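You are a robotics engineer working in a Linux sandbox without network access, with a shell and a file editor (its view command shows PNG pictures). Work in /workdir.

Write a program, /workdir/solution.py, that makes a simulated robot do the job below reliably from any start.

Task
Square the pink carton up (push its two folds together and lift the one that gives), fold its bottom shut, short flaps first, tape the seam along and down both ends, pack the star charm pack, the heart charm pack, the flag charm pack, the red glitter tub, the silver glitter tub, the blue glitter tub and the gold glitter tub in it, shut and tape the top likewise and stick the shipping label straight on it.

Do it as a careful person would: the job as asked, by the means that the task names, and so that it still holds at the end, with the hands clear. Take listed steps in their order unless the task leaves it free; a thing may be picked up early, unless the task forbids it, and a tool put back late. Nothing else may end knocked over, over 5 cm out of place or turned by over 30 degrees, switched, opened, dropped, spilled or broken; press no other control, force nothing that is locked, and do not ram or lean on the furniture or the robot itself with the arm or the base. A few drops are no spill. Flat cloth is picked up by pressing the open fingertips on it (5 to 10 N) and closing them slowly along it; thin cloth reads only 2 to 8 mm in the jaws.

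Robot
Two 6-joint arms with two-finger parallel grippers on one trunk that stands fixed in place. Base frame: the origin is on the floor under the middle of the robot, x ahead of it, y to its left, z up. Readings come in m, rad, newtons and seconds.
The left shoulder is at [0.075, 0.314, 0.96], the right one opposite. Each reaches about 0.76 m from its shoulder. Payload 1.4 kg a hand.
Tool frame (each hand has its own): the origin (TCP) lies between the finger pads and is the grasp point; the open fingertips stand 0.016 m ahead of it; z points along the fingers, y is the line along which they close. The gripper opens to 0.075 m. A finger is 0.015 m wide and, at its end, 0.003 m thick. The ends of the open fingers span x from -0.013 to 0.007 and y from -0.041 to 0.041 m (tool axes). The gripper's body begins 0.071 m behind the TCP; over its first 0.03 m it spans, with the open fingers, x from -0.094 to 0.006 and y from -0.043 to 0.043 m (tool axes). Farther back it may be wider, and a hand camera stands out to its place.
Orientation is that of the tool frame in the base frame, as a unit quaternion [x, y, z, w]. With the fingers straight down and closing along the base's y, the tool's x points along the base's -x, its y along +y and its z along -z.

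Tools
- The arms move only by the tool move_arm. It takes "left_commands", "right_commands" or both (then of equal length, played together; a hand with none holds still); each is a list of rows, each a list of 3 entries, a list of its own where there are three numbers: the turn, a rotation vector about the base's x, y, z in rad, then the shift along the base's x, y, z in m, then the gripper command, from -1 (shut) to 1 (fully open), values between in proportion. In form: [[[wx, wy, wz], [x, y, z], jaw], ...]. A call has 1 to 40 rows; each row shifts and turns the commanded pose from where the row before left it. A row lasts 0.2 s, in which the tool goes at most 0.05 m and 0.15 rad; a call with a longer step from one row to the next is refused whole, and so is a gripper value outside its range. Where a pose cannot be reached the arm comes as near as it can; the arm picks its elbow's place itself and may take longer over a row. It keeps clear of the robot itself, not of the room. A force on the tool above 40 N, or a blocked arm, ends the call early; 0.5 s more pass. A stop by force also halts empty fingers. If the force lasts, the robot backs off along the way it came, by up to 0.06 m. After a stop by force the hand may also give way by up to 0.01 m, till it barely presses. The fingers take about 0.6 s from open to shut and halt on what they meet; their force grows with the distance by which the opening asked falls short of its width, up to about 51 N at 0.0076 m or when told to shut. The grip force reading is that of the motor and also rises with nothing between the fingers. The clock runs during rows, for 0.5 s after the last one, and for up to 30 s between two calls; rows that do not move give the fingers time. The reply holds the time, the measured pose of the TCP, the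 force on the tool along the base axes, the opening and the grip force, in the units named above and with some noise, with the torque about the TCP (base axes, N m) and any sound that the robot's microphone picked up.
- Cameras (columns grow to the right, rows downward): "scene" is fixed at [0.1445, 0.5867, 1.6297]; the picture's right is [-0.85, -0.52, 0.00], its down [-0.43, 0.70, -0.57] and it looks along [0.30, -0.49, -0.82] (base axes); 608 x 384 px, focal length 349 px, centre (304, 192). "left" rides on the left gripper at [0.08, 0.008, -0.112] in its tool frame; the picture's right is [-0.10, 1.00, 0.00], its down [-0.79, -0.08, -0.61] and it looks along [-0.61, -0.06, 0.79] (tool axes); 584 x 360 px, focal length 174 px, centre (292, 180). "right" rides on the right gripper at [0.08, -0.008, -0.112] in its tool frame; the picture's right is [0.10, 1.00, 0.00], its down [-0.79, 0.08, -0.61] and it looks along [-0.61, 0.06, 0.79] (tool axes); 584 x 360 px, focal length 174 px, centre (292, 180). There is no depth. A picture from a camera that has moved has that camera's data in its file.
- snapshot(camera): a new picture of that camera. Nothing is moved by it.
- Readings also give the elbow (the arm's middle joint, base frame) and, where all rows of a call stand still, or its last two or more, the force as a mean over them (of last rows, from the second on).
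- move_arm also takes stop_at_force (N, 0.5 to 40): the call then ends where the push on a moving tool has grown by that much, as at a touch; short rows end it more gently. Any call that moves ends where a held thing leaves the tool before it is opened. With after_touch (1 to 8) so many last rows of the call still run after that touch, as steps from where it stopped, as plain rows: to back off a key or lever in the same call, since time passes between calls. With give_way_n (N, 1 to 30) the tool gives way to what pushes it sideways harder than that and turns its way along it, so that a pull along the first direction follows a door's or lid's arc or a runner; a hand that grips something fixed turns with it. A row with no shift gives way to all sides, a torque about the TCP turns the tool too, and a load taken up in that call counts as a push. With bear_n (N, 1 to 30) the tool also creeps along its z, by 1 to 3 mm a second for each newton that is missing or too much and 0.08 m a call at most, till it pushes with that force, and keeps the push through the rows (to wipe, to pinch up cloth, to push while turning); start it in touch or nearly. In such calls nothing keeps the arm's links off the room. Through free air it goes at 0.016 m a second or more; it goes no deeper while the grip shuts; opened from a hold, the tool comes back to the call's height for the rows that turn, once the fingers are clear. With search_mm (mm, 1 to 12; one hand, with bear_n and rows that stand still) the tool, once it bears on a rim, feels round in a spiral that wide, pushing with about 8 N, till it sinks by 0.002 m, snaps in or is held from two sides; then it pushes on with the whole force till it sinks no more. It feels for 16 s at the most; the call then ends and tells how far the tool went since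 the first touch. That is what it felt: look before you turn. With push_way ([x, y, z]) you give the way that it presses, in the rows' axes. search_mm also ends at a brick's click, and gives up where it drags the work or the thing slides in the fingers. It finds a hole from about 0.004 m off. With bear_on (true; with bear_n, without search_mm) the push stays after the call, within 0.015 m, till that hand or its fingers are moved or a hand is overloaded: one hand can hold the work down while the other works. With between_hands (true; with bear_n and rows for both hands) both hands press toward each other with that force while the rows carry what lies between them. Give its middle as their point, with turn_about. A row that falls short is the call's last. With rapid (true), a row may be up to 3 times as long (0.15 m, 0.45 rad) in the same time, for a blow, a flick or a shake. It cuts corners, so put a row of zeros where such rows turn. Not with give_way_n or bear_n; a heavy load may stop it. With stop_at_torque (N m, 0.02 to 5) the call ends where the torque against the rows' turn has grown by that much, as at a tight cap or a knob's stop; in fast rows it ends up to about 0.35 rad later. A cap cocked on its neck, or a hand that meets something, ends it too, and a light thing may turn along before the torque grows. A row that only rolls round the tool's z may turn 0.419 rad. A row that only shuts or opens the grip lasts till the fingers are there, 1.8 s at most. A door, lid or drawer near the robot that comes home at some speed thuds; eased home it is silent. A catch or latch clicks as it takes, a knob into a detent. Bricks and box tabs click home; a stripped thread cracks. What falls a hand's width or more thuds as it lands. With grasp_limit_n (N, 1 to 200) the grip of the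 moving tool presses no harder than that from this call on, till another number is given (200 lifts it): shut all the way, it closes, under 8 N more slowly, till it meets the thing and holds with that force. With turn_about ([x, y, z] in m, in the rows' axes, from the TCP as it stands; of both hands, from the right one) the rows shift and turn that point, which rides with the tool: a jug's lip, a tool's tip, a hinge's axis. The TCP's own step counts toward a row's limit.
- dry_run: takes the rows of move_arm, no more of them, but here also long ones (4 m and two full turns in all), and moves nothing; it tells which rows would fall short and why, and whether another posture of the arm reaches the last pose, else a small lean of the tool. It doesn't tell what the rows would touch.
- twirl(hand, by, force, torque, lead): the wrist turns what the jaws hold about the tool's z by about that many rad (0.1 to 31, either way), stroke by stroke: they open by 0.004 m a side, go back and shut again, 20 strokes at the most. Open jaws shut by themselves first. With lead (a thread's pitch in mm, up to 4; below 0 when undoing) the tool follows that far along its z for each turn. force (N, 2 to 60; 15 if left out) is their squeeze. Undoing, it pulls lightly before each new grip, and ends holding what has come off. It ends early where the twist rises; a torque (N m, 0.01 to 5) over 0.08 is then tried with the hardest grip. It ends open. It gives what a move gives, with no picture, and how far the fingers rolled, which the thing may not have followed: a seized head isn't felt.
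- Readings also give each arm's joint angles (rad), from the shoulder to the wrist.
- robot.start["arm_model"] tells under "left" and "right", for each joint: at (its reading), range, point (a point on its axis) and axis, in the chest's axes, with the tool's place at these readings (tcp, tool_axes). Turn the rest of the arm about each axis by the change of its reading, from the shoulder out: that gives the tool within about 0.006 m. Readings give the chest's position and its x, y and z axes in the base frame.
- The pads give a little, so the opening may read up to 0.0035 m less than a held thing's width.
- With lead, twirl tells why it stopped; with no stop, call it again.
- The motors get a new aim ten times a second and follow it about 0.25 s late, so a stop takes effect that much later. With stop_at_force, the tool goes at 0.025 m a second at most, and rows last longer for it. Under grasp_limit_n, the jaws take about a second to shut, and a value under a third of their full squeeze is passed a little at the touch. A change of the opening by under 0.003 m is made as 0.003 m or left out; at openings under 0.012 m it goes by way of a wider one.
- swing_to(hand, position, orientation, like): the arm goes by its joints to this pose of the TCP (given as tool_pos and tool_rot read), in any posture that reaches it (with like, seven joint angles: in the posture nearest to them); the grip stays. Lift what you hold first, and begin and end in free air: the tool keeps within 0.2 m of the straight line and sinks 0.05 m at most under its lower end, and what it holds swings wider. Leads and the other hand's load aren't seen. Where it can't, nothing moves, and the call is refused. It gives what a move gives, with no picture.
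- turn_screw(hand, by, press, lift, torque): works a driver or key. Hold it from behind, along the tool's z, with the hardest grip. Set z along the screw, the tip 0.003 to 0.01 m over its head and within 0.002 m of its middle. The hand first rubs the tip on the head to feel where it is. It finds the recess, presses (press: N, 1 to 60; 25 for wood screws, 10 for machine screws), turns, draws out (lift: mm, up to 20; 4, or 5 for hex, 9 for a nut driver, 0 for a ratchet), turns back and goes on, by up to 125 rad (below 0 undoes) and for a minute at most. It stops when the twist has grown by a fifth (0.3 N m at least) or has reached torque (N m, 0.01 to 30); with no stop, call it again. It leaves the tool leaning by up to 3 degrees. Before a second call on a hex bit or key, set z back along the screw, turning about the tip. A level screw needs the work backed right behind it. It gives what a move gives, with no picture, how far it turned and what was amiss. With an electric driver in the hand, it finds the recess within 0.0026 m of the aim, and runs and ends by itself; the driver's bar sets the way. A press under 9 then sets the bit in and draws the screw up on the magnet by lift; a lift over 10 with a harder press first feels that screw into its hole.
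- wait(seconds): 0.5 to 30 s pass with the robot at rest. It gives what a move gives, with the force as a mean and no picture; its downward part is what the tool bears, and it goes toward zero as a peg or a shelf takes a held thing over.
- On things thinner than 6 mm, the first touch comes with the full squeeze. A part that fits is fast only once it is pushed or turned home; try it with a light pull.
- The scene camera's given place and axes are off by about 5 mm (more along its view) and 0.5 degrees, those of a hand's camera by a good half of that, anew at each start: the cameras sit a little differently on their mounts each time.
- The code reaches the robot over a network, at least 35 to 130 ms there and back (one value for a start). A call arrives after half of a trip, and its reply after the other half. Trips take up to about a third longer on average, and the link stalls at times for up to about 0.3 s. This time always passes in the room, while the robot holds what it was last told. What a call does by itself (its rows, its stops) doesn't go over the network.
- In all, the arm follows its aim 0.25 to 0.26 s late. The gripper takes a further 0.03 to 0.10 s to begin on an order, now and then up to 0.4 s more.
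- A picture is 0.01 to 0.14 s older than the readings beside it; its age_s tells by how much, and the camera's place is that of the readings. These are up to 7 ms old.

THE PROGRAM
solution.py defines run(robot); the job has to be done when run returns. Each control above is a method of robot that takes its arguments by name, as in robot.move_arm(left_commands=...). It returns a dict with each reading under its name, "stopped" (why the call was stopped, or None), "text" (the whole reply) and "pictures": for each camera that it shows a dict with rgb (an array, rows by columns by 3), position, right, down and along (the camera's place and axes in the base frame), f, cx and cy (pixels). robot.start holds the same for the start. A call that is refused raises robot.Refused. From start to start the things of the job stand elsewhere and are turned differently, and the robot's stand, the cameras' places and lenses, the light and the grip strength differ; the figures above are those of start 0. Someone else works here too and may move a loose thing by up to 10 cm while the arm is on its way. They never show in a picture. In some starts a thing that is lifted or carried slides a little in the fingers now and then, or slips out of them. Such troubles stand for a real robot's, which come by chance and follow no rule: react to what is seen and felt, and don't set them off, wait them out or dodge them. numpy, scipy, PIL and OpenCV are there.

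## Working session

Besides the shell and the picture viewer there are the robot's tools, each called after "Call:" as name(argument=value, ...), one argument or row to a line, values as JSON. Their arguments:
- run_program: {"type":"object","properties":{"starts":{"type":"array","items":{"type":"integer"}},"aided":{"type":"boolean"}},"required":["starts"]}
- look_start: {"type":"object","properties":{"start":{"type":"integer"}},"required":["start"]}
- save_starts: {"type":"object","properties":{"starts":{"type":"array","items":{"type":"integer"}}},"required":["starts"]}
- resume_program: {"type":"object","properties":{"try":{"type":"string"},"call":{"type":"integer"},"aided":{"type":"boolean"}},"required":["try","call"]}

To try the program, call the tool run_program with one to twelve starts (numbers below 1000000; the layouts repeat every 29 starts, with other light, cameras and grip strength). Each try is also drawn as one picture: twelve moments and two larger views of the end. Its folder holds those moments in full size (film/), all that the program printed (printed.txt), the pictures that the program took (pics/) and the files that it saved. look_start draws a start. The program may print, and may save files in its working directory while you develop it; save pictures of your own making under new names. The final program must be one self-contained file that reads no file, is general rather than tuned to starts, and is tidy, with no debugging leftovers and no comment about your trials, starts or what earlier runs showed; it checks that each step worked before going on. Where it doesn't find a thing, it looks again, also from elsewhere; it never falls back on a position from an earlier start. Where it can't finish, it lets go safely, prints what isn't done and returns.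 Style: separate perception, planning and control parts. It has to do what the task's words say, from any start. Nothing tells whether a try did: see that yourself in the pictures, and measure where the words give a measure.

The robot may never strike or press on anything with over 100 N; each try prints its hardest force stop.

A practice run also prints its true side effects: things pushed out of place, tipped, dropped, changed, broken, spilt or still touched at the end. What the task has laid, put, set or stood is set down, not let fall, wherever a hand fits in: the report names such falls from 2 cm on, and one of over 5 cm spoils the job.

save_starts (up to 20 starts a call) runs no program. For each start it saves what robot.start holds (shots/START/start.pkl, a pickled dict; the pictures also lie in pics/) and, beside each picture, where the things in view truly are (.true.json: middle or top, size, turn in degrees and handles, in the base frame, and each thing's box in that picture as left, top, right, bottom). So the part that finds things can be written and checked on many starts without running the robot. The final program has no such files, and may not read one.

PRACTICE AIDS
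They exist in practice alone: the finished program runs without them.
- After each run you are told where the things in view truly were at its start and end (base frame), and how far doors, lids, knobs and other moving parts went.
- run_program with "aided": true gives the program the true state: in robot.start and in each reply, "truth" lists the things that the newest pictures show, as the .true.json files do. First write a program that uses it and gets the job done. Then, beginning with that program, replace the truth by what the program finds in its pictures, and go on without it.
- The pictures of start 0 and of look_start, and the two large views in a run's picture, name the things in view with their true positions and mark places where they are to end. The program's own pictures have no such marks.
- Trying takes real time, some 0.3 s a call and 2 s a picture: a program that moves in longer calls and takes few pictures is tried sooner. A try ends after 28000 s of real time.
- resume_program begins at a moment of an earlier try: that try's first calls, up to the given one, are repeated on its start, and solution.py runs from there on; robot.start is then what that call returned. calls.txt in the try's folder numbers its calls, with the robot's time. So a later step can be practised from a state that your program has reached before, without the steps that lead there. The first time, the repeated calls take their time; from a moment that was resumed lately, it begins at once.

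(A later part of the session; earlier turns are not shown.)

```bash
cd /workdir && ls runs/059_start0 | grep -v -E '^(ck_|v[0-9]|fit)' ; tail -25 runs/059_start0/printed.txt | cut -c1-260; echo; tail -12 runs/059_start7/printed.txt | cut -c1-260; cat sh.py
```

```text
calls.txt
film
film.png
pics
printed.txt
solution.py
[1358] peel:32 l(580,131,905) e(1,1,-4) F(0,-1,-3) w0 | C(496,-102,792) y-44 t90 L(617,143,875) y-71 t38 btf=90 bw=92 fbf=90 ftf=90 lw=88 rtf=90 rw=88
   carton [197, 198] (446,-156) y-44 l-2 f(90,89,90,90) a0.77 n159 err(2,4,1) 0.2 | C(496,-102,792) y-44 t90 L(472,-127,911) y-132 t35 btf=90 bw=92 fbf=90 ftf=90 lw=88 rtf=90 rw=88
[1366] stick:48 l(443,-95,936) e(0,1,-2) F(1,-2,0) w0 | C(496,-102,792) y-44 t90 L(471,-125,909) y-133 t35 btf=90 bw=92 fbf=90 ftf=90 ltf=90 lw=88 rtf=90 rw=88
[1367] stick:48 l(443,-93,897) e(0,3,-1) F(0,-1,2) w0 | C(496,-102,792) y-44 t90 L(474,-124,873) y-133 t34 btf=90 ftf=90 ltf=90 lw=88 rtf=90 rw=88
[1369] stick:48 l(439,-91,873) e(-1,1,-1) F(0,0,2) w0 | C(496,-102,792) y-44 t90 L(474,-125,860) y-133 t20 btf=90 ftf=90 ltf=90 lw=88 rtf=90 rw=88
[1370] stick:48 l(436,-90,861) e(-1,0,0) F(0,1,2) w0 | C(496,-102,792) y-44 t90 L(473,-124,852) y-133 t4 btf=90 ftf=90 lbf=90 ltf=90 lw=88 rtf=90 rw=88
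[1372] stick:49 r(475,-140,880) e(-1,0,2) F(0,0,3) w0 | C(496,-102,792) y-44 t90 L(473,-124,852) y-133 t5 btf=90 bw=92 ftf=90 lbf=90 ltf=90 lw=88 rtf=90 rw=88
[1374] stick:50 r(475,-140,862) e(-1,0,-1) F(-1,0,11) w0 | C(496,-102,792) y-44 t90 L(473,-124,852) y-133 t8 btf=90 bw=92 ftf=90 ltf=90 lw=88 rw=88
[1375] stick:52 l(437,-92,867) e(0,-2,3) F(-1,2,-4) w14 | C(496,-102,792) y-43 t90 L(473,-124,852) y-133 t2 btf=90 bw=92 ftf=90 ltf=90 lw=88 rw=88
[1377] stick:53 l(421,-61,874) e(0,0,-3) F(2,-2,-3) w14 | C(496,-102,792) y-43 t90 L(472,-123,845) y-133 t2 btf=90 bw=92 ftf=90 ltf=90 lw=88 rw=88
[1379] stick:55 l(417,-50,932) e(3,-1,4) F(1,-3,-3) w14 r(479,-139,921) e(4,2,-3) F(0,0,-2) w0 | C(496,-102,792) y-43 t90 L(472,-123,845) y-133 t0 btf=90 bw=92 ftf=90 ltf=90 lw=88 rtf=90 rw=88

== 25 stick the label on: t=1380.0 call 1297
[1385] smooth:61 r(405,-194,874) e(-3,0,2) F(1,2,2) w0 | C(496,-102,792) y-43 t90 L(472,-123,845) y-133 t0 btf=90 bw=92 ftf=90 ltf=90 lw=88 rtf=90 rw=88
[1386] smooth:62 r(407,-193,860) e(0,1,-2) F(-1,-2,17) w0 | C(496,-102,792) y-43 t90 L(472,-123,845) y-133 t0 btf=90 bw=92 ftf=90 ltf=90 lw=88 rtf=90 rw=88
[1388] smooth:65 l(488,-145,876) e(-5,4,-2) F(-6,8,0) w14 | C(496,-102,792) y-43 t90 L(472,-123,845) y-133 t0 btf=90 bw=92 ftf=90 ltf=90 lw=88 rtf=90 rw=88
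[1391] smooth:66 l(437,-95,886) e(5,-5,-1) F(1,0,-3) w14 | C(496,-101,792) y-43 t90 L(472,-122,845) y-133 t0 btf=90 bw=92 ftf=90 ltf=90 lw=88 rtf=90 rw=88
[1393] smooth:65 l(498,-154,881) e(4,-4,3) F(-8,8,-1) w42 | C(496,-101,792) y-43 t90 L(472,-122,845) y-133 t0 btf=90 bw=92 ftf=90 ltf=90 lw=88 rtf=90 rw=88
[1396] smooth:66 l(433,-91,883) e(1,-1,-5) F(1,0,-2) w42 | C(494,-100,792) y-43 t90 L(471,-121,845) y-132 t0 btf=90 bw=92 ftf=90 ltf=90 lw=88 rtf=90 rw=88
[1398] smooth:69 l(433,-91,910) e(2,-1,-2) F(-1,-1,-3) w42 r(412,-195,910) e(4,-1,-2) F(0,0,-3) w0 | C(492,-100,792) y-42 t90 L(469,-121,845) y-132 t0 btf=90 bw=92 ftf=90 ltf=90 lw=88 rtf=90 rw=88
   carton [199, 200, 201] (443,-157) y-42 l-2 f(90,89,90,90) a0.78 n268 err(1,2,1) -0.4 | C(492,-100,792) y-42 t90 L(469,-121,845) y-132 t0 btf=90 bw=92 ftf=90 ltf=90 lw=88 rtf=90 rw=88
   shipping label [199, 200, 201] (470,-121) s0.87 err(1,0) 0 z0.845 t0

== 26 smooth the label down: t=1402.7 call 1317
                                                                                                                                                                                                                                                                    

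[1295] smooth:61 r(401,-204,873) e(-2,0,1) F(0,0,2) w0 | C(490,-108,793) y-42 t90 L(469,-137,845) y-133 t0 btf=90 bw=92 ftf=90 ltf=90 lw=88 rtf=90 rw=88
[1297] smooth:62 r(400,-204,858) e(-3,0,-4) F(0,0,15) w0 | C(490,-108,793) y-42 t90 L(469,-137,845) y-133 t0 btf=90 bw=92 ftf=90 ltf=90 lw=88 rtf=90 rw=88
[1298] smooth:65 l(485,-155,875) e(-3,2,-2) F(-7,8,0) w14 | C(490,-108,793) y-42 t90 L(469,-137,845) y-133 t0 btf=90 bw=92 ftf=90 ltf=90 lw=88 rtf=90 rw=88
[1302] smooth:66 l(426,-102,882) e(2,-3,-5) F(2,0,-3) w14 | C(489,-107,793) y-42 t90 L(468,-136,845) y-133 t0 btf=90 bw=92 ftf=90 ltf=90 lw=88 rtf=90 rw=88
[1304] smooth:65 l(494,-164,885) e(7,-6,7) F(-6,5,-1) w42 | C(489,-107,793) y-42 t90 L(468,-136,845) y-133 t0 btf=90 bw=92 ftf=90 ltf=90 lw=88 rtf=90 rw=88
[1307] smooth:66 l(423,-95,877) e(-2,4,-10) F(0,0,-4) w42 | C(488,-106,793) y-41 t90 L(467,-135,845) y-132 t0 btf=90 bw=92 ftf=90 ltf=90 lw=88 rtf=90 rw=88
[1309] smooth:69 l(427,-99,909) e(2,0,-3) F(2,-2,-2) w42 r(406,-205,909) e(3,-2,-3) F(0,1,-3) w0 | C(488,-106,793) y-41 t90 L(467,-135,845) y-132 t0 btf=90 bw=92 ftf=90 ltf=90 lw=88 rtf=90 rw=88
   carton [179, 180, 181] (439,-165) y-42 l-2 f(91,88,90,90) a0.79 n294 err(0,0,0) -0.8 | C(488,-106,793) y-41 t90 L(467,-135,845) y-132 t0 btf=90 bw=92 ftf=90 ltf=90 lw=88 rtf=90 rw=88
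   shipping label [179, 180, 181] (463,-131) s0.83 err(-4,4) -2 z0.845 t0

== 26 smooth the label down: t=1313.7 call 1160
                                                                                                                                                                                                                                                                    
"""python3 sh.py RUN cols zoom name[:x,y,w,h].. : sheet of saved pictures (hand pictures upright)"""
import sys,glob,cv2,numpy as np
d=sorted(glob.glob(f"/workdir/runs/{sys.argv[1]}*"))[0]; cols=int(sys.argv[2]); z=float(sys.argv[3]); ims=[]
for a in sys.argv[4:]:
    n,*c=a.split(':'); f=sorted(glob.glob(f'{d}/pics/{n}*.png'))[0]; im=cv2.imread(f)
    if 'scene' not in f: im=im[::-1,::-1]
    if c: x,y,w,h=map(int,c[0].split(',')); im=im[y:y+h,x:x+w]
    im=cv2.resize(im,None,fx=z,fy=z,interpolation=cv2.INTER_CUBIC); cv2.putText(im,f.split('/')[-1][:-4],(3,14),0,0.5,(0,255,255),1); ims.append(im)
H,W=max(i.shape[0] for i in ims),max(i.shape[1] for i in ims); o=np.zeros((H*-(-len(ims)//cols),W*cols,3),np.uint8)
for k,i in enumerate(ims): o[k//cols*H:][:i.shape[0],k%cols*W:k%cols*W+i.shape[1]]=i
cv2.imwrite('/workdir/v/a.png',o)
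```

View /workdir/runs/059_start7/film.png

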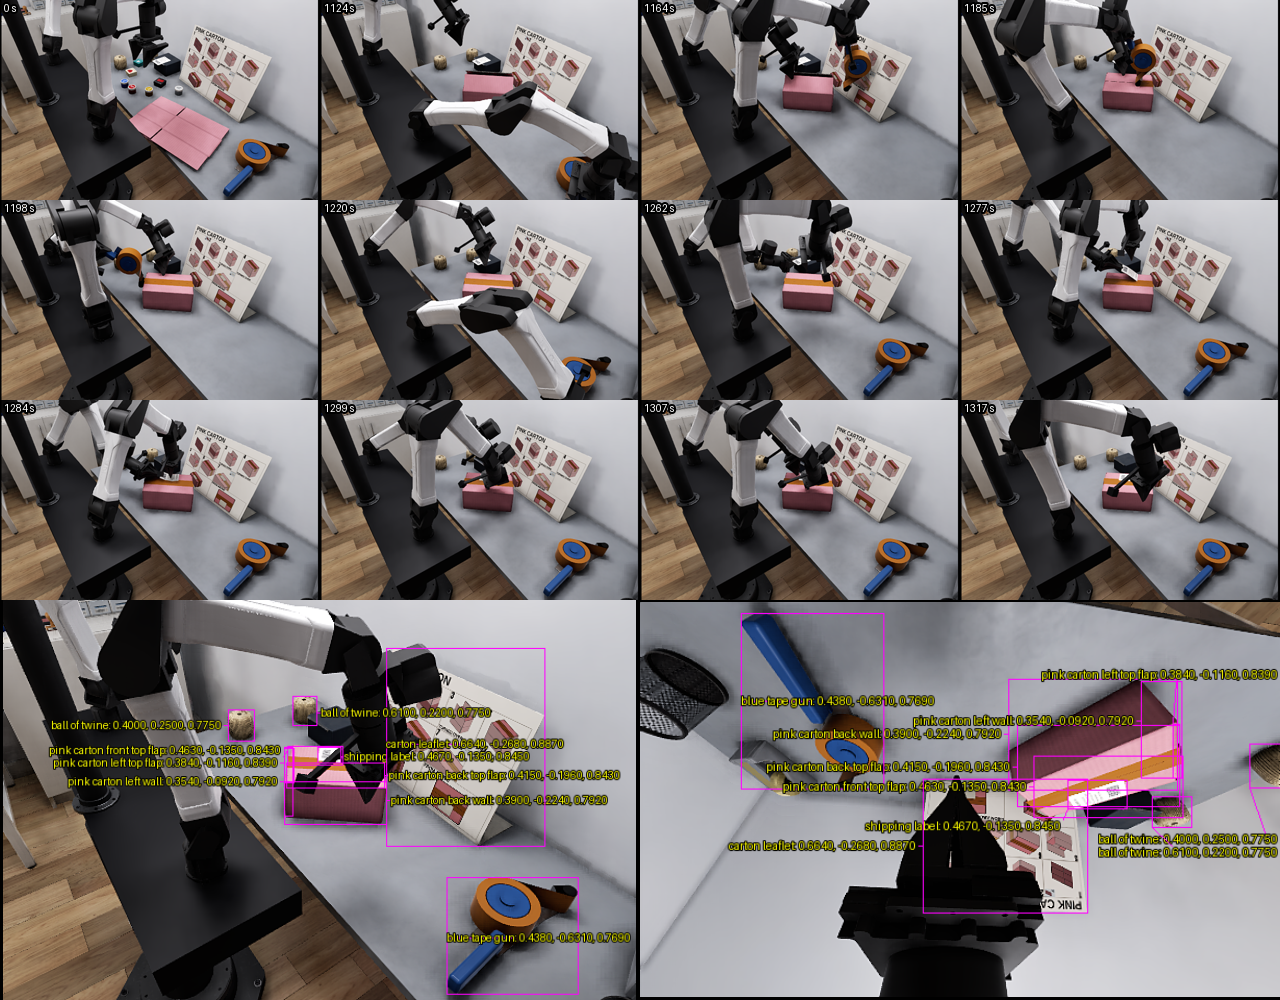

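```bash
cd /workdir && cat seg.sh; for s in 0 14; do echo "=== $s"; awk '/^== 19/{f=1} /^== 21/{f=0} f' runs/059_start$s/printed.txt | grep -v "carton \[" | grep -E "spread|start_long|TROUBLE|fold_short_flaps:(10|11)" | cut -c1-230 | head -32; done
```

```text
#!/bin/bash
# seg.sh RUN_startS 'pattern' [width] : log lines matching
grep -h -- "$2" runs/$1/printed.txt | sed 's/ [lrfb][bt]f=\(90\|89\|88\)//g; s/ [lrb]w=[0-9]*//g' | cut -c1-${3:-150}
=== 0
[899] fold_short_flaps:106 l(453,23,908) e(5,-2,4) F(-3,3,-1) w0 r(498,-305,897) e(-1,0,-3) F(5,-2,-1) w0 | 
[899] fold_short_flaps:109 l(453,9,914) e(2,1,2) F(-4,4,1) w0 r(494,-280,913) e(1,1,-1) F(4,-2,0) w0 | 
[900] fold_short_flaps:109 l(454,-4,917) e(-1,5,0) F(-3,5,-1) w0 r(489,-265,919) e(0,0,0) F(5,-2,0) w0 | 
[901] fold_short_flaps:109 l(458,-24,915) e(-2,3,-2) F(-4,6,-1) w0 r(486,-249,919) e(1,-3,0) F(6,-1,1) w0 | 
[902] fold_short_flaps:109 l(463,-43,912) e(-1,2,0) F(-5,7,0) w0 r(479,-230,914) e(-2,0,1) F(6,-2,2) w0 | 
[903] fold_short_flaps:109 l(466,-57,902) e(-1,2,1) F(-4,6,2) w0 r(477,-214,904) e(-1,0,0) F(4,-3,3) w0 | 
[904] fold_short_flaps:109 l(468,-71,888) e(-1,1,0) F(-5,6,2) w0 r(475,-201,889) e(0,1,0) F(3,-2,3) w0 | 
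[905] fold_short_flaps:109 l(470,-78,873) e(-1,0,-1) F(-5,6,3) w0 r(473,-195,875) e(-1,0,1) F(2,-1,2) w0 | 
[906] fold_short_flaps:109 l(470,-80,857) e(-1,1,-2) F(-7,11,3) w0 r(475,-195,862) e(2,-3,3) F(1,-8,6) w0 | 
[906] fold_short_flaps:109 l(470,-79,842) e(-1,3,-1) F(-2,4,2) w0 r(477,-193,848) e(4,-1,4) F(-1,-6,9) w0 | 
[907] fold_short_flaps:109 l(471,-78,827) e(0,-1,0) F(-1,3,1) w0 r(478,-190,832) e(4,7,4) F(0,-4,7) w0 | 
[908] fold_short_flaps:109 l(474,-81,822) e(5,-10,7) F(1,0,4) w0 r(475,-195,817) e(-1,8,0) F(0,2,3) w0 | 
[911] fold_short_flaps:111 l(455,-5,921) e(1,1,-5) F(4,-4,0) w0 r(492,-270,930) e(1,-1,2) F(-5,0,-1) w0 | 
[918] spread:120 r(428,-150,871) e(0,-2,0) F(0,0,2) w45 | C(534,-124,792) y-80 t90 bbf=90 btf=-16 bw=92 lbf=90 ltf=63 lw=88 rbf=90 rtf=65 rw=88
[920] spread:121 r(430,-146,866) e(2,1,1) F(0,0,2) w70 | C(534,-125,792) y-80 t90 bbf=90 btf=-16 bw=92 lbf=90 ltf=63 lw=88 rbf=90 rtf=65 rw=88
## TROUBLE call 778 t=923 start the top's first long flap: the arm was stopped: stopped in row 7 (right hand): the force on the tool passed its limit at 43 N (the readings are fro ['start_long_flap:136', 'spread:122', 'move:130', 
[923] spread:122 r(426,-148,852) e(-1,0,0) F(-3,-1,17) w62 | C(534,-125,793) y-80 t90 bbf=90 btf=-16 bw=92 lbf=90 ltf=60 lw=88 rbf=90 rtf=64 rw=88
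     left=-0     right=-17     near=55     far=60[939] spread:120 r(426,-146,871) e(-2,-1,0) F(0,1,2) w45 | C(534,-125,792) y-80 t90 bbf=90 btf=-16 bw=92 lbf=90 ltf=58 lw=88 rbf=90 rtf=61 rw=88
[941] spread:121 r(429,-146,864) e(1,0,-2) F(-4,-2,-1) w70 | C(534,-124,792) y-80 t90 bbf=90 btf=-16 bw=92 lbf=90 ltf=58 lw=88 rbf=90 rtf=61 rw=88
## TROUBLE call 797 t=944 start the top's first long flap: the arm was stopped: stopped in row 7 (right hand): the force on the tool passed its limit at 42 N (the readings are fro ['start_long_flap:136', 'spread:122', 'move:130', 
[944] spread:122 r(428,-147,854) e(-1,0,0) F(-2,-1,12) w63 | C(534,-124,793) y-80 t90 bbf=90 btf=-16 bw=92 lbf=90 ltf=64 lw=88 rbf=90 rtf=68 rw=88
     left=-0     right=-17     near=58     far=62[960] spread:120 r(428,-145,870) e(-1,0,0) F(0,0,2) w45 | C(534,-124,792) y-80 t90 bbf=90 btf=-16 bw=92 lbf=90 ltf=61 lw=88 rbf=90 rtf=64 rw=88
[961] spread:121 r(430,-145,865) e(1,0,0) F(-2,-2,2) w70 | C(534,-124,792) y-80 t90 bbf=90 btf=-16 bw=92 lbf=90 ltf=62 lw=88 rbf=90 rtf=64 rw=88
[963] spread:122 r(424,-147,818) e(-5,-2,-4) F(-1,-1,2) w60 | C(529,-125,799) y-80 t91 bbf=90 btf=-14 bw=92 lbf=90 ltf=102 lw=88 rbf=90 rtf=108 rw=88
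[966] spread:126 r(431,-202,826) e(-3,-3,-3) F(-3,1,-4) w60 | C(503,-124,806) y-45 t91 bbf=90 btf=-13 bw=92 lbf=90 ltf=102 lw=88 rbf=90 rtf=108 rw=88
[967] spread:127 r(428,-201,822) e(-6,-2,-1) F(-1,-1,-1) w60 | C(499,-121,802) y-44 t91 bbf=90 btf=-13 bw=92 lbf=90 ltf=102 lw=88 rbf=90 rtf=108 rw=88
[972] start_long_flap:140 l(441,-60,891) e(-1,3,-3) F(-1,1,2) w44 | C(498,-121,801) y-43 t91 btf=-13 bw=92 fbf=90 lbf=90 ltf=102 rbf=90 rtf=108
[972] start_long_flap:141 l(443,-64,896) e(1,-1,3) F(-3,3,1) w44 | C(498,-121,801) y-43 t91 btf=-13 bw=92 fbf=90 lbf=90 ltf=102 rbf=90 rtf=108
[976] start_long_flap:144 l(432,-77,896) e(0,-3,3) F(-2,3,4) w2 | C(499,-121,802) y-43 t91 btf=-12 bw=92 fbf=90 ftf=12 lbf=90 ltf=102 rbf=90 rtf=108
[977] start_long_flap:144 l(424,-85,892) e(0,-3,5) F(-1,1,3) w2 | C(500,-121,802) y-43 t91 btf=-12 bw=92 fbf=90 ftf=27 lbf=90 ltf=102 rbf=90 rtf=109
[978] start_long_flap:144 l(421,-90,887) e(5,-1,8) F(0,7,6) w3 | C(506,-117,807) y-43 t92 btf=-17 bw=92 fbf=90 ftf=39 ltf=106 lw=88 rbf=90 rtf=112
[980] start_long_flap:146 r(420,-217,948) e(5,0,-1) F(-1,1,-2) w36 | C(509,-112,811) y-43 t94 btf=-17 bw=92 fbf=90 ftf=42 lbf=90 ltf=88 lw=88 rtf=84
=== 14
[1006] fold_short_flaps:106 l(501,9,906) e(5,-3,5) F(-5,4,0) w0 r(538,-325,894) e(1,0,-5) F(6,-1,1) w0 | 
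[1007] fold_short_flaps:109 l(502,-9,914) e(3,0,1) F(-4,5,0) w0 r(534,-297,913) e(1,3,-1) F(6,-2,0) w0 | 
[1008] fold_short_flaps:109 l(503,-23,916) e(1,3,-1) F(-4,6,-1) w0 r(531,-283,919) e(1,-1,0) F(7,-2,0) w0 | 
[1009] fold_short_flaps:109 l(503,-40,916) e(-2,4,-1) F(-5,7,0) w0 r(526,-265,919) e(-1,-1,1) F(7,-3,1) w0 | 
[1010] fold_short_flaps:109 l(505,-60,909) e(-3,2,-3) F(-5,7,-1) w0 r(521,-248,912) e(-3,-2,-1) F(7,-3,2) w0 | 
[1011] fold_short_flaps:109 l(508,-75,900) e(-3,2,-1) F(-8,8,1) w0 r(519,-233,903) e(-2,-2,-1) F(5,-3,2) w0 | 
[1012] fold_short_flaps:109 l(511,-87,886) e(-2,2,-1) F(-8,9,3) w0 r(518,-220,889) e(-1,-1,0) F(5,-2,2) w0 | 
[1012] fold_short_flaps:109 l(514,-93,874) e(-1,2,0) F(-7,9,2) w0 r(518,-213,875) e(0,-1,1) F(2,-3,3) w0 | 
[1013] fold_short_flaps:109 l(515,-99,861) e(0,1,2) F(-4,7,7) w0 r(522,-214,862) e(5,-5,3) F(1,-7,4) w0 | 
[1014] fold_short_flaps:109 l(516,-100,843) e(1,0,1) F(-3,8,5) w0 r(523,-213,846) e(6,-4,2) F(3,-9,5) w0 | 
[1015] fold_short_flaps:109 l(515,-98,829) e(1,-3,2) F(-3,7,5) w0 r(524,-211,831) e(6,2,3) F(1,-6,3) w0 | 
[1016] fold_short_flaps:109 l(516,-99,818) e(3,-10,2) F(2,-1,2) w0 r(519,-210,819) e(0,9,2) F(2,0,1) w0 | 
[1018] fold_short_flaps:111 l(498,-21,922) e(-4,1,-4) F(4,-4,0) w0 r(536,-289,926) e(6,-3,-2) F(0,0,-1) w0 | 
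[1026] spread:120 r(474,-163,871) e(0,0,1) F(0,0,1) w45 | C(582,-144,792) y-82 t90 bbf=90 btf=-16 bw=91 lbf=90 ltf=63 lw=89 rbf=90 rtf=64 rw=89
[1027] spread:121 r(476,-163,866) e(2,0,0) F(1,0,1) w70 | C(582,-144,792) y-82 t90 bbf=90 btf=-16 bw=91 lbf=90 ltf=63 lw=89 rbf=90 rtf=64 rw=89
## TROUBLE call 872 t=1030 start the top's first long flap: the arm was stopped: stopped in row 7 (right hand): the force on the tool passed its limit at 42 N (the readings are fro ['start_long_flap:136', 'spread:122', 'move:130',
[1030] spread:122 r(473,-163,852) e(-1,0,0) F(-2,-1,16) w62 | C(581,-145,792) y-81 t90 bbf=90 btf=-16 bw=91 lbf=90 ltf=61 lw=89 rbf=90 rtf=65 rw=89
     left=-0     right=-17     near=56     far=61[1046] spread:120 r(474,-162,872) e(-1,0,1) F(-1,0,2) w45 | C(581,-145,792) y-81 t90 bbf=90 btf=-16 bw=91 lbf=90 ltf=58 lw=89 rbf=90 rtf=62 rw=89
[1048] spread:121 r(476,-161,866) e(1,1,1) F(0,0,2) w70 | C(581,-145,792) y-81 t90 bbf=90 btf=-16 bw=91 lbf=90 ltf=58 lw=89 rbf=90 rtf=62 rw=89
## TROUBLE call 891 t=1051 start the top's first long flap: the arm was stopped: stopped in row 7 (right hand): the force on the tool passed its limit at 42 N (the readings are fro ['start_long_flap:136', 'spread:122', 'move:130',
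[1051] spread:122 r(471,-162,852) e(-1,0,0) F(-1,-2,14) w63 | C(581,-145,792) y-81 t90 bbf=90 btf=-16 bw=91 lbf=90 ltf=57 lw=89 rbf=90 rtf=61 rw=89
     left=-0     right=-17     near=55     far=60[1067] spread:120 r(473,-162,873) e(-1,1,2) F(0,0,2) w45 | C(581,-145,792) y-81 t90 bbf=90 btf=-16 bw=91 lbf=90 ltf=55 lw=89 rbf=90 rtf=59 rw=89
[1068] spread:121 r(475,-162,864) e(1,0,-2) F(2,1,1) w70 | C(581,-145,792) y-81 t90 bbf=90 btf=-16 bw=91 lbf=90 ltf=55 lw=89 rbf=90 rtf=59 rw=89
## TROUBLE call 910 t=1071 start the top's first long flap: the arm was stopped: stopped in row 7 (right hand): the force on the tool passed its limit at 42 N (the readings are fro ['start_long_flap:136', 'spread:122', 'move:130',
[1071] spread:122 r(474,-162,853) e(-1,0,0) F(-1,-1,16) w63 | C(581,-145,792) y-81 t90 bbf=90 btf=-16 bw=91 lbf=90 ltf=62 lw=89 rbf=90 rtf=65 rw=89
TROUBLE start the top's first long flap : the arm was stopped: stopped in row 7 (right hand): the force on the tool passed its limit at 42 N (the readings are from after the stop); the commanded pose is now the measured one @ ['pe
```

```bash
cd /workdir && for s in 0 1 8 14; do echo "=== $s"; awk '/^== 6 /{f=1} /^== 7 /{f=0} f' runs/059_start$s/printed.txt | grep -v "carton \[" | grep -E "spread|start_long|TROUBLE|let_go" | sed 's/ [lrfb]tf=[-0-9]*//g; s/ [lrb]w=[0-9]*//g' | cut -c1-150 | head -17; done
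```

```text
=== 0
[264] spread:120 r(455,-183,944) e(0,-2,-1) F(4,1,2) w45 | C(560,-190,866) y88 t90 bbf=-18 lbf=69 rbf=70
[265] spread:121 r(456,-182,941) e(1,-1,2) F(3,0,5) w70 | C(560,-193,866) y88 t90 bbf=-18 lbf=68 rbf=68
[267] spread:122 r(468,-183,911) e(13,-2,14) F(-4,-4,32) w58 | C(576,-194,864) y88 t90 bbf=-18 lbf=72 rbf=70
[271] spread:126 r(466,-195,922) e(32,4,19) F(-2,2,19) w60 | C(562,-145,866) y124 t90 bbf=-18 fbf=-8 lbf=66 rbf=71
[272] spread:127 r(463,-198,912) e(28,1,16) F(1,3,34) w59 | C(559,-144,866) y127 t90 bbf=-18 fbf=-9 lbf=67 rbf=73
[278] start_long_flap:140 l(515,-72,966) e(0,1,-2) F(0,0,2) w45 | C(559,-144,866) y127 t90 bbf=-18 fbf=-10 lbf=67 rbf=74
[278] start_long_flap:141 l(516,-74,967) e(1,-1,0) F(0,0,2) w45 | C(559,-144,866) y127 t90 bbf=-18 fbf=-10 lbf=67 rbf=74
[282] start_long_flap:144 l(494,-86,967) e(-7,-3,0) F(-4,13,12) w4 | C(546,-147,866) y128 t90 bbf=-18 lbf=67 rbf=77
[283] start_long_flap:144 l(489,-97,964) e(-3,-6,3) F(-8,14,13) w9 | C(548,-152,867) y127 t90 bbf=-18 fbf=14 lbf=69 rbf=89
[284] start_long_flap:144 l(483,-102,963) e(-1,-5,10) F(-11,18,16) w18 | C(542,-157,866) y128 t91 bbf=-18 fbf=15 lbf=69 rbf=89
[287] start_long_flap:146 r(461,-216,1021) e(4,0,-1) F(-1,1,-1) w38 | C(551,-159,878) y128 t94 bbf=-18 fbf=16 lbf=70 rbf=90
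[290] start_long_flap:149 l(477,-119,977) e(-1,-17,32) F(-4,2,14) w18 | C(560,-173,900) y131 t99 bbf=-18 fbf=18 lbf=72 rbf=90
[291] start_long_flap:149 l(476,-110,966) e(2,-5,31) F(-6,4,22) w25 | C(562,-156,889) y139 t95 bbf=-18 fbf=19 lbf=73 rbf=90
[294] start_long_flap:151 l(495,-110,992) e(7,-16,34) F(0,-3,2) w3 | C(580,-138,898) y137 t103 bbf=-18 fbf=19 lbf=74 rbf=90
[295] let_go:34 l(490,-96,963) e(2,-3,5) F(-1,0,2) w26 | C(561,-140,866) y149 t90 bbf=-18 fbf=6 lbf=71 rbf=70
[296] let_go:35 l(451,-103,1006) e(2,-2,-1) F(4,-4,0) w26 | C(555,-137,866) y150 t90 bbf=-18 fbf=6 lbf=71 rbf=70
## TROUBLE call 248 t=299 start the bottom's first long flap: the long flap did not go in over the short ones ['start_long_flap:154', 'expect:18']
=== 1
[279] spread:120 r(494,-183,940) e(-5,-2,-4) F(6,2,1) w45 | C(606,-188,866) y88 t90 bbf=-17 lbf=68 rbf=73
[281] spread:121 r(499,-181,942) e(0,0,2) F(6,1,5) w70 | C(607,-189,866) y89 t90 bbf=-17 lbf=67 rbf=72
[283] spread:122 r(507,-182,911) e(8,-2,14) F(-4,-2,27) w58 | C(619,-190,865) y89 t90 bbf=-17 lbf=72 rbf=74
[287] spread:126 r(506,-197,920) e(28,2,17) F(-2,1,19) w60 | C(603,-142,866) y125 t90 bbf=-17 fbf=-6 lbf=68 rbf=75
[288] spread:127 r(501,-201,910) e(23,-2,13) F(-2,2,30) w60 | C(598,-141,866) y127 t90 bbf=-17 fbf=-7 lbf=68 rbf=76
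[294] start_long_flap:140 l(544,-67,968) e(-2,1,0) F(0,0,2) w44 | C(598,-141,866) y128 t90 bbf=-17 fbf=-8 lbf=69 rbf=77
[295] start_long_flap:141 l(546,-68,968) e(1,0,0) F(-1,0,2) w44 | C(598,-141,866) y128 t90 bbf=-17 fbf=-8 lbf=69 rbf=77
[298] start_long_flap:144 l(532,-80,968) e(-2,-2,2) F(-1,7,9) w3 | C(594,-141,866) y130 t90 bbf=-17 fbf=8 lbf=70 rbf=86
[300] start_long_flap:144 l(523,-87,965) e(-1,-2,4) F(-4,13,12) w7 | C(593,-143,867) y130 t90 bbf=-17 fbf=17 lbf=71 rbf=91
[301] start_long_flap:144 l(517,-94,964) e(1,-2,11) F(-9,20,15) w16 | C(587,-148,867) y130 t90 bbf=-17 fbf=18 lbf=72 rbf=92
[304] start_long_flap:146 r(505,-218,1020) e(7,1,-3) F(1,0,-1) w37 | C(586,-158,873) y128 t92 bbf=-17 fbf=19 lbf=73 rbf=92
[307] start_long_flap:149 l(506,-119,976) e(-4,-22,31) F(-3,2,15) w16 | C(593,-179,898) y129 t98 bbf=-17 fbf=22 lbf=76 rbf=92
[308] start_long_flap:149 l(509,-105,963) e(2,-6,28) F(-5,5,21) w22 | C(598,-156,884) y137 t93 bbf=-17 fbf=25 lbf=77 rbf=92
[311] start_long_flap:151 l(527,-99,984) e(7,-11,26) F(0,-2,0) w3 | C(615,-132,886) y137 t97 bbf=-17 fbf=27 lbf=79 rbf=92
[312] let_go:34 l(520,-90,961) e(0,-2,2) F(1,-1,0) w27 | C(597,-143,866) y143 t90 bbf=-17 fbf=11 lbf=74 rbf=76
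[314] let_go:35 l(482,-99,1010) e(0,-3,3) F(2,-4,-1) w27 | C(596,-143,866) y143 t90 bbf=-17 fbf=11 lbf=74 rbf=76
## TROUBLE call 248 t=316 start the bottom's first long flap: the long flap did not go in over the short ones ['start_long_flap:154', 'expect:18']
=== 8
[273] spread:120 r(488,-148,942) e(-5,-2,-3) F(5,2,3) w44 | C(602,-148,866) y91 t90 bbf=-16 lbf=70
[274] spread:121 r(494,-145,939) e(1,0,-1) F(-2,-2,-3) w70 | C(602,-154,866) y92 t90 bbf=-16 lbf=71
[277] spread:122 r(486,-148,894) e(-6,-2,-3) F(0,0,2) w66 | C(599,-160,866) y94 t90 bbf=-16 lbf=80
[280] spread:126 r(479,-199,901) e(1,0,-2) F(4,1,1) w66 | C(591,-181,866) y110 t90 bbf=-16 lbf=74
[281] spread:127 r(476,-199,898) e(-2,0,2) F(1,1,3) w66 | C(588,-181,867) y111 t90 bbf=-16 lbf=74
[287] start_long_flap:140 l(557,-105,985) e(2,-7,17) F(-2,0,7) w45 | C(588,-181,866) y111 t90 bbf=-16 lbf=73
[288] start_long_flap:141 l(558,-106,984) e(3,-7,16) F(-6,2,8) w45 | C(588,-181,866) y111 t90 bbf=-16 lbf=73
[291] start_long_flap:144 l(541,-107,980) e(-5,-5,14) F(4,2,22) w3 | C(580,-176,867) y112 t90 bbf=-18 fbf=6 lbf=73
[292] start_long_flap:144 l(528,-116,974) e(-7,-10,13) F(-1,6,27) w7 | C(574,-195,878) y113 t92 bbf=-19 fbf=4 lbf=74
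[294] start_long_flap:144 l(525,-122,974) e(0,-12,20) F(-3,0,13) w9 | C(603,-202,887) y116 t103 bbf=-15 fbf=6 lbf=71
[296] start_long_flap:146 r(470,-221,1021) e(2,0,-2) F(0,0,-2) w37 | C(611,-194,886) y117 t104 bbf=-15 fbf=8 lbf=70
[299] start_long_flap:149 l(521,-113,949) e(2,-1,5) F(0,-1,7) w6 | C(641,-180,902) y100 t134 bbf=-20 fbf=19 lbf=70
[300] start_long_flap:149 l(517,-113,942) e(3,1,7) F(-2,-1,8) w3 | C(638,-184,908) y98 t139 bbf=-20 fbf=25 lbf=70
[302] start_long_flap:151 l(543,-108,980) e(12,0,21) F(2,0,1) w2 | C(653,-181,915) y101 t133 bbf=-19 lbf=70
[304] let_go:34 l(532,-107,961) e(1,1,2) F(0,-1,0) w27 | C(635,-206,922) y89 t153 bbf=-18 fbf=6 lbf=70
[305] let_go:35 l(492,-106,1007) e(1,-3,0) F(3,-3,0) w27 | C(610,-185,925) y99 t145 bbf=-18 fbf=5 lbf=70
## TROUBLE call 243 t=308 start the bottom's first long flap: the carton is not seen as it should be ['start_long_flap:153', 'carton:64', 'expect:18']
=== 14
[298] spread:120 r(495,-187,942) e(-2,-2,-3) F(3,0,1) w45 | C(605,-190,866) y89 t90 bbf=-16 lbf=68 rbf=76
[300] spread:121 r(497,-186,940) e(-1,-1,1) F(5,1,5) w68 | C(605,-192,866) y89 t90 bbf=-16 lbf=67 rbf=73
[302] spread:122 r(492,-188,893) e(-6,-3,-4) F(-1,0,3) w65 | C(600,-186,866) y92 t90 bbf=-16 lbf=103 rbf=110
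[305] spread:126 r(481,-201,900) e(3,-2,-3) F(-2,-1,-2) w65 | C(555,-120,870) y138 t90 bbf=-16 lbf=100 rbf=109
[306] spread:127 r(476,-200,896) e(-2,-1,-1) F(3,1,0) w65 | C(548,-117,867) y140 t90 bbf=-16 lbf=102 rbf=109
[311] start_long_flap:140 l(480,-63,971) e(-3,0,3) F(1,0,2) w45 | C(547,-117,867) y140 t90 bbf=-16 lbf=102 rbf=109
[312] start_long_flap:141 l(483,-63,969) e(1,0,1) F(-3,1,1) w45 | C(547,-117,867) y140 t90 bbf=-16 lbf=102 rbf=109
[314] start_long_flap:144 l(474,-76,969) e(-1,-4,2) F(-2,2,3) w3 | C(548,-120,868) y140 t90 bbf=-16 fbf=12 lbf=102 rbf=108
[316] start_long_flap:144 l(467,-86,964) e(0,-4,2) F(-2,2,3) w3 | C(548,-120,868) y140 t91 bbf=-16 fbf=28 lbf=102 rbf=109
[317] start_long_flap:144 l(465,-89,963) e(5,0,9) F(0,3,5) w3 | C(559,-111,878) y143 t93 bbf=-16 fbf=38 lbf=103 rbf=111
[319] start_long_flap:146 r(473,-218,1021) e(6,-1,-2) F(2,1,-1) w38 | C(561,-105,879) y144 t93 bbf=-16 fbf=41 lbf=88 rbf=84
[322] start_long_flap:149 l(456,-93,945) e(0,1,1) F(1,0,3) w3 | C(554,-107,869) y143 t91 bbf=-16 fbf=58 lbf=88 rbf=87
[323] start_long_flap:149 l(453,-97,935) e(0,1,0) F(1,1,4) w3 | C(553,-107,869) y143 t91 bbf=-16 fbf=70 lbf=89 rbf=88
[325] start_long_flap:151 l(468,-83,959) e(3,2,0) F(-1,1,0) w3 | C(555,-108,866) y143 t90 bbf=-16 fbf=38 lbf=87 rbf=84
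[326] let_go:34 l(466,-85,956) e(1,0,-2) F(2,-2,-3) w27 | C(555,-108,866) y143 t90 bbf=-16 fbf=34 lbf=87 rbf=83
[327] let_go:35 l(429,-105,1006) e(1,-4,-1) F(0,0,-3) w27 | C(555,-108,866) y143 t90 bbf=-16 fbf=34 lbf=87 rbf=83
```

```bash
cd /workdir && for s in 7 19 20 22; do echo "=== $s"; awk '/^== 6 /{f=1} /^== 7 /{f=0} f' runs/059_start$s/printed.txt | grep -v "carton \[" | grep -E "spread:12[27]|start_long_flap:1(44|46|49|51)|TROUBLE|let_go" | sed 's/ [lrfb]tf=[-0-9]*//g; s/ [lrb]w=[0-9]*//g' | cut -c1-150 | head -11; done;  for s in 19 20 22; do echo "=== top $s"; awk '/^== 20 /{f=1} /^== 21 /{f=0} f' runs/059_start$s/printed.txt | grep -v "carton \[" | grep -E "spread:12[027]|start_long_flap:1(44|46|49|51)|TROUBLE|let_go" | sed 's/ [lrfb]bf=[-0-9]*//g; s/ [lrb]w=[0-9]*//g' | cut -c1-150 | head -10; done
```

```text
=== 7
[297] spread:122 r(444,-177,897) e(-4,0,0) F(2,5,13) w66 | C(549,-170,877) y92 t90 bbf=-18 lbf=104 rbf=111
[302] spread:127 r(421,-201,897) e(-2,-2,1) F(1,0,2) w66 | C(489,-120,875) y140 t90 bbf=-17 lbf=104 rbf=110
[311] start_long_flap:144 l(420,-78,970) e(0,-5,3) F(-4,5,2) w2 | C(489,-122,876) y140 t91 bbf=-17 fbf=12 lbf=105 rbf=110
[312] start_long_flap:144 l(412,-87,966) e(0,-5,4) F(-1,2,3) w3 | C(490,-124,878) y140 t92 bbf=-17 fbf=27 lbf=104 rbf=110
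[314] start_long_flap:144 l(411,-90,965) e(6,-1,11) F(1,6,7) w3 | C(504,-112,888) y145 t98 bbf=-17 fbf=32 lbf=102 rbf=109
[316] start_long_flap:146 r(410,-216,1021) e(4,0,-2) F(0,0,-1) w38 | C(508,-106,896) y146 t101 bbf=-17 fbf=34 lbf=88 rbf=81
[319] start_long_flap:149 l(403,-94,952) e(2,0,8) F(1,1,6) w3 | C(501,-107,886) y145 t98 bbf=-17 fbf=52 lbf=89 rbf=85
[320] start_long_flap:149 l(398,-94,934) e(0,4,-1) F(2,1,6) w3 | C(496,-104,875) y147 t94 bbf=-17 fbf=68 rbf=87
[322] start_long_flap:151 l(414,-85,964) e(4,1,5) F(0,0,0) w3 | C(499,-111,879) y144 t94 bbf=-17 fbf=34 lbf=88 rbf=82
[324] let_go:34 l(410,-87,957) e(0,-1,-1) F(1,-1,-2) w26 | C(497,-103,866) y145 t90 bbf=-17 fbf=32 lbf=88 rbf=81
[325] let_go:35 l(373,-105,1006) e(1,-6,-1) F(0,0,-3) w26 | C(495,-104,866) y146 t90 bbf=-17 fbf=32 lbf=88 rbf=81
=== 19
[335] spread:122 r(497,-188,896) e(-5,0,-1) F(4,3,10) w66 | C(604,-182,875) y93 t90 bbf=-17 lbf=105 rbf=111
[339] spread:127 r(475,-201,897) e(-3,-2,0) F(-1,2,2) w66 | C(545,-119,874) y140 t90 bbf=-16 lbf=104 rbf=111
[348] start_long_flap:144 l(468,-75,970) e(-1,-4,3) F(-3,5,1) w3 | C(543,-122,874) y141 t90 bbf=-16 fbf=13 lbf=104 rbf=111
[350] start_long_flap:144 l(461,-86,965) e(-1,-5,3) F(-3,4,2) w3 | C(543,-124,874) y142 t90 bbf=-15 fbf=28 lbf=104 rbf=111
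[351] start_long_flap:144 l(460,-88,964) e(5,1,10) F(1,6,6) w3 | C(559,-110,885) y147 t97 bbf=-15 fbf=33 lbf=101 rbf=111
[353] start_long_flap:146 r(467,-217,1018) e(3,-1,-4) F(1,0,-2) w37 | C(568,-104,903) y148 t103 bbf=-15 fbf=31 lbf=87 rbf=82
[356] start_long_flap:149 l(453,-95,955) e(2,0,11) F(1,1,6) w3 | C(557,-107,887) y147 t100 bbf=-15 fbf=51 rbf=88
[357] start_long_flap:149 l(448,-94,936) e(0,4,1) F(0,1,5) w3 | C(552,-105,874) y149 t94 bbf=-15 fbf=67 rbf=89
[359] start_long_flap:151 l(463,-81,963) e(4,3,5) F(2,-2,-2) w3 | C(554,-109,877) y146 t93 bbf=-15 fbf=35 lbf=84 rbf=86
[361] let_go:34 l(459,-82,958) e(1,2,-1) F(2,-3,-2) w27 | C(555,-104,866) y146 t90 bbf=-15 fbf=31 lbf=84 rbf=85
[362] let_go:35 l(423,-102,1007) e(0,-2,0) F(0,1,-2) w27 | C(551,-104,866) y147 t90 bbf=-15 fbf=31 lbf=84 rbf=85
=== 20
[286] spread:122 r(491,-187,892) e(-8,-3,-4) F(0,0,1) w64 | C(601,-190,871) y90 t89 bbf=-14 lbf=106 rbf=109
[290] spread:127 r(476,-201,897) e(-2,-2,0) F(-1,0,1) w64 | C(548,-116,878) y140 t91 bbf=-14 lbf=106 rbf=109
[298] start_long_flap:144 l(473,-75,970) e(-1,-4,3) F(-3,3,3) w3 | C(547,-118,877) y141 t91 bbf=-14 fbf=12 lbf=106 rbf=109
[300] start_long_flap:144 l(466,-85,966) e(0,-4,5) F(-2,4,3) w3 | C(548,-120,879) y142 t92 bbf=-14 fbf=27 lbf=106 rbf=109
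[301] start_long_flap:144 l(464,-90,964) e(5,-1,11) F(1,6,6) w3 | C(561,-112,888) y146 t96 bbf=-14 fbf=33 lbf=106 rbf=110
[303] start_long_flap:146 r(470,-215,1020) e(5,1,-2) F(1,0,-2) w38 | C(565,-102,894) y147 t100 bbf=-14 fbf=35 lbf=88 rbf=82
[306] start_long_flap:149 l(456,-93,950) e(1,1,5) F(2,0,5) w3 | C(557,-106,883) y146 t97 bbf=-14 fbf=53 lbf=88 rbf=86
[307] start_long_flap:149 l(452,-94,935) e(0,3,0) F(2,0,6) w3 | C(554,-105,876) y147 t94 bbf=-14 fbf=68 lbf=89 rbf=88
[309] start_long_flap:151 l(467,-82,963) e(4,2,4) F(1,-2,-1) w3 | C(557,-107,879) y145 t94 bbf=-14 fbf=33 lbf=88 rbf=82
[310] let_go:34 l(465,-84,959) e(2,0,1) F(0,1,-2) w27 | C(560,-101,866) y145 t90 bbf=-14 fbf=32 lbf=87 rbf=82
[312] let_go:35 l(427,-103,1006) e(0,-4,-1) F(1,0,-2) w27 | C(556,-101,866) y147 t90 bbf=-14 fbf=32 lbf=87 rbf=82
=== 22
[291] spread:122 r(499,-180,892) e(-8,-1,-5) F(0,1,1) w65 | C(607,-190,869) y86 t90 bbf=-16 lbf=103 rbf=112
[295] spread:127 r(474,-199,894) e(-4,-1,-3) F(3,1,0) w65 | C(545,-118,870) y140 t90 bbf=-16 lbf=102 rbf=111
[304] start_long_flap:144 l(470,-77,968) e(-1,-4,2) F(-1,4,2) w2 | C(544,-120,870) y141 t90 bbf=-16 fbf=13 lbf=102 rbf=111
[305] start_long_flap:144 l(464,-87,965) e(1,-5,4) F(-4,5,4) w3 | C(546,-122,872) y141 t91 bbf=-16 fbf=28 lbf=102 rbf=111
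[307] start_long_flap:144 l(461,-90,964) e(4,0,11) F(0,4,5) w3 | C(557,-109,882) y145 t95 bbf=-16 fbf=36 lbf=101 rbf=112
[309] start_long_flap:146 r(469,-218,1023) e(5,-2,0) F(0,1,-1) w38 | C(559,-101,885) y146 t96 bbf=-16 fbf=39 lbf=88 rbf=83
[312] start_long_flap:149 l(453,-93,948) e(1,3,4) F(0,0,3) w2 | C(554,-103,877) y146 t94 bbf=-16 fbf=56 lbf=88 rbf=86
[313] start_long_flap:149 l(450,-95,935) e(1,4,-1) F(-1,4,6) w3 | C(552,-102,872) y146 t92 bbf=-16 fbf=70 rbf=88
[315] start_long_flap:151 l(464,-83,962) e(4,3,4) F(0,0,0) w2 | C(555,-104,874) y145 t92 bbf=-16 fbf=36 lbf=88 rbf=83
[316] let_go:34 l(462,-85,958) e(1,0,0) F(2,-2,-3) w27 | C(555,-104,866) y145 t90 bbf=-16 fbf=33 lbf=87 rbf=83
[318] let_go:35 l(426,-104,1006) e(2,-3,-1) F(0,0,-3) w27 | C(555,-104,866) y145 t90 bbf=-16 fbf=33 lbf=87 rbf=83
=== top 19
[1005] spread:120 r(477,-174,871) e(-1,0,0) F(0,0,2) w45 | C(586,-155,792) y-80 t90 btf=-17 ltf=66 rtf=63
[1009] spread:122 r(475,-175,822) e(-3,-1,-1) F(-2,1,9) w46 | C(586,-156,792) y-80 t90 btf=-17 ltf=88 rtf=88
[1013] spread:127 r(498,-190,836) e(20,9,14) F(-6,2,37) w58 | C(588,-117,792) y-50 t90 btf=-17 ltf=70 rtf=67
[1022] start_long_flap:144 l(524,-63,898) e(4,-1,6) F(5,6,6) w4 | C(587,-117,793) y-49 t90 btf=-17 ftf=6 ltf=71 rtf=67
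## TROUBLE call 870 t=1024 start the top's first long flap: the arm was stopped: stopped in row 4 (right hand): the force on the tool passed its limit
[1024] start_long_flap:144 l(517,-67,900) e(0,0,0) F(-2,8,5) w8 | C(583,-119,794) y-47 t90 btf=-17 ftf=8 ltf=72 rtf=67
     left=1     right=-18[1042] spread:120 r(502,-193,872) e(1,0,1) F(-1,1,2) w45 | C(580,-119,792) y-47 t90 btf=-17 ltf=64 rtf=57
[1046] spread:122 r(498,-195,834) e(-3,-2,11) F(-12,2,33) w57 | C(580,-119,792) y-47 t90 btf=-17 ltf=79 rtf=72
[1049] spread:127 r(495,-196,833) e(16,3,10) F(-5,4,31) w57 | C(580,-119,792) y-47 t90 btf=-17 ltf=80 rtf=71
[1058] start_long_flap:144 l(510,-68,895) e(1,-2,3) F(3,3,6) w3 | C(579,-120,792) y-46 t90 btf=-17 ftf=9 ltf=82 rtf=71
=== top 20
[1022] spread:120 r(477,-160,872) e(0,0,1) F(-1,-1,2) w45 | C(585,-137,792) y-80 t90 btf=-14 ltf=64 rtf=63
[1025] spread:122 r(470,-163,815) e(-7,-3,-7) F(-1,0,-1) w62 | C(578,-140,796) y-80 t90 btf=-12 ltf=110 rtf=103
[1029] spread:127 r(473,-201,822) e(-5,-2,-1) F(0,1,-1) w62 | C(548,-119,803) y-43 t90 btf=-11 ltf=110 rtf=103
[1037] start_long_flap:144 l(477,-74,895) e(0,-4,3) F(0,1,4) w3 | C(550,-122,803) y-42 t91 btf=-10 ftf=12 ltf=110 rtf=103
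[1038] start_long_flap:144 l(468,-82,891) e(0,-3,3) F(1,0,4) w3 | C(550,-122,804) y-42 t91 btf=-10 ftf=28 ltf=110 rtf=103
[1039] start_long_flap:144 l(466,-87,888) e(5,-1,8) F(3,6,7) w3 | C(561,-117,811) y-38 t93 btf=-10 ftf=34 ltf=110 rtf=104
[1041] start_long_flap:146 r(464,-216,947) e(1,0,-2) F(2,1,0) w38 | C(567,-110,824) y-39 t100 btf=-15 ftf=35 ltf=87 rtf=84
[1044] start_long_flap:149 l(456,-91,874) e(-1,1,3) F(-1,2,5) w3 | C(553,-112,805) y-39 t95 btf=-15 ftf=55 ltf=88 rtf=86
[1045] start_long_flap:149 l(452,-92,859) e(-1,2,-2) F(0,3,4) w3 | C(551,-111,797) y-38 t92 btf=-15 ftf=69 ltf=89 rtf=88
[1047] start_long_flap:151 l(469,-81,885) e(3,1,1) F(2,-2,-3) w3 | C(555,-112,799) y-40 t92 btf=-15 ftf=35 ltf=87 rtf=84
=== top 22
[944] spread:120 r(475,-169,870) e(-2,-1,-1) F(1,0,2) w45 | C(584,-148,792) y-81 t90 btf=-16 ltf=64 rtf=63
[948] spread:122 r(472,-172,816) e(-4,-4,-6) F(-1,1,2) w62 | C(579,-153,796) y-81 t90 btf=-14 ltf=110 rtf=101
[951] spread:127 r(476,-203,822) e(-2,-4,0) F(-7,-1,4) w64 | C(552,-127,802) y-45 t90 btf=-14 ltf=112 rtf=99
[960] start_long_flap:144 l(482,-81,895) e(1,-1,3) F(-2,6,4) w3 | C(550,-128,802) y-43 t90 btf=-13 ftf=14 ltf=113 rtf=99
[961] start_long_flap:144 l(473,-90,890) e(0,-1,2) F(0,3,4) w3 | C(549,-129,801) y-42 t90 btf=-13 ftf=30 ltf=112 rtf=98
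[962] start_long_flap:144 l(470,-93,886) e(5,2,7) F(0,8,6) w3 | C(561,-119,807) y-37 t94 btf=-14 ftf=35 ltf=114 rtf=94
[965] start_long_flap:146 r(466,-223,943) e(2,1,-5) F(1,0,-2) w38 | C(581,-123,850) y-37 t110 btf=-14 ftf=22 ltf=84 rtf=81
[968] start_long_flap:149 l(464,-114,912) e(3,-13,41) F(-1,2,15) w3 | C(574,-135,863) y-40 t115 btf=-14 ftf=31 ltf=85 rtf=83
[969] start_long_flap:149 l(455,-99,852) e(-2,5,-9) F(-2,4,5) w3 | C(552,-118,793) y-35 t90 btf=-14 ftf=72 ltf=89 rtf=88
[972] start_long_flap:151 l(474,-89,885) e(4,3,1) F(0,-1,-4) w3 | C(558,-119,800) y-38 t91 btf=-14 ftf=37 ltf=86 rtf=85
```

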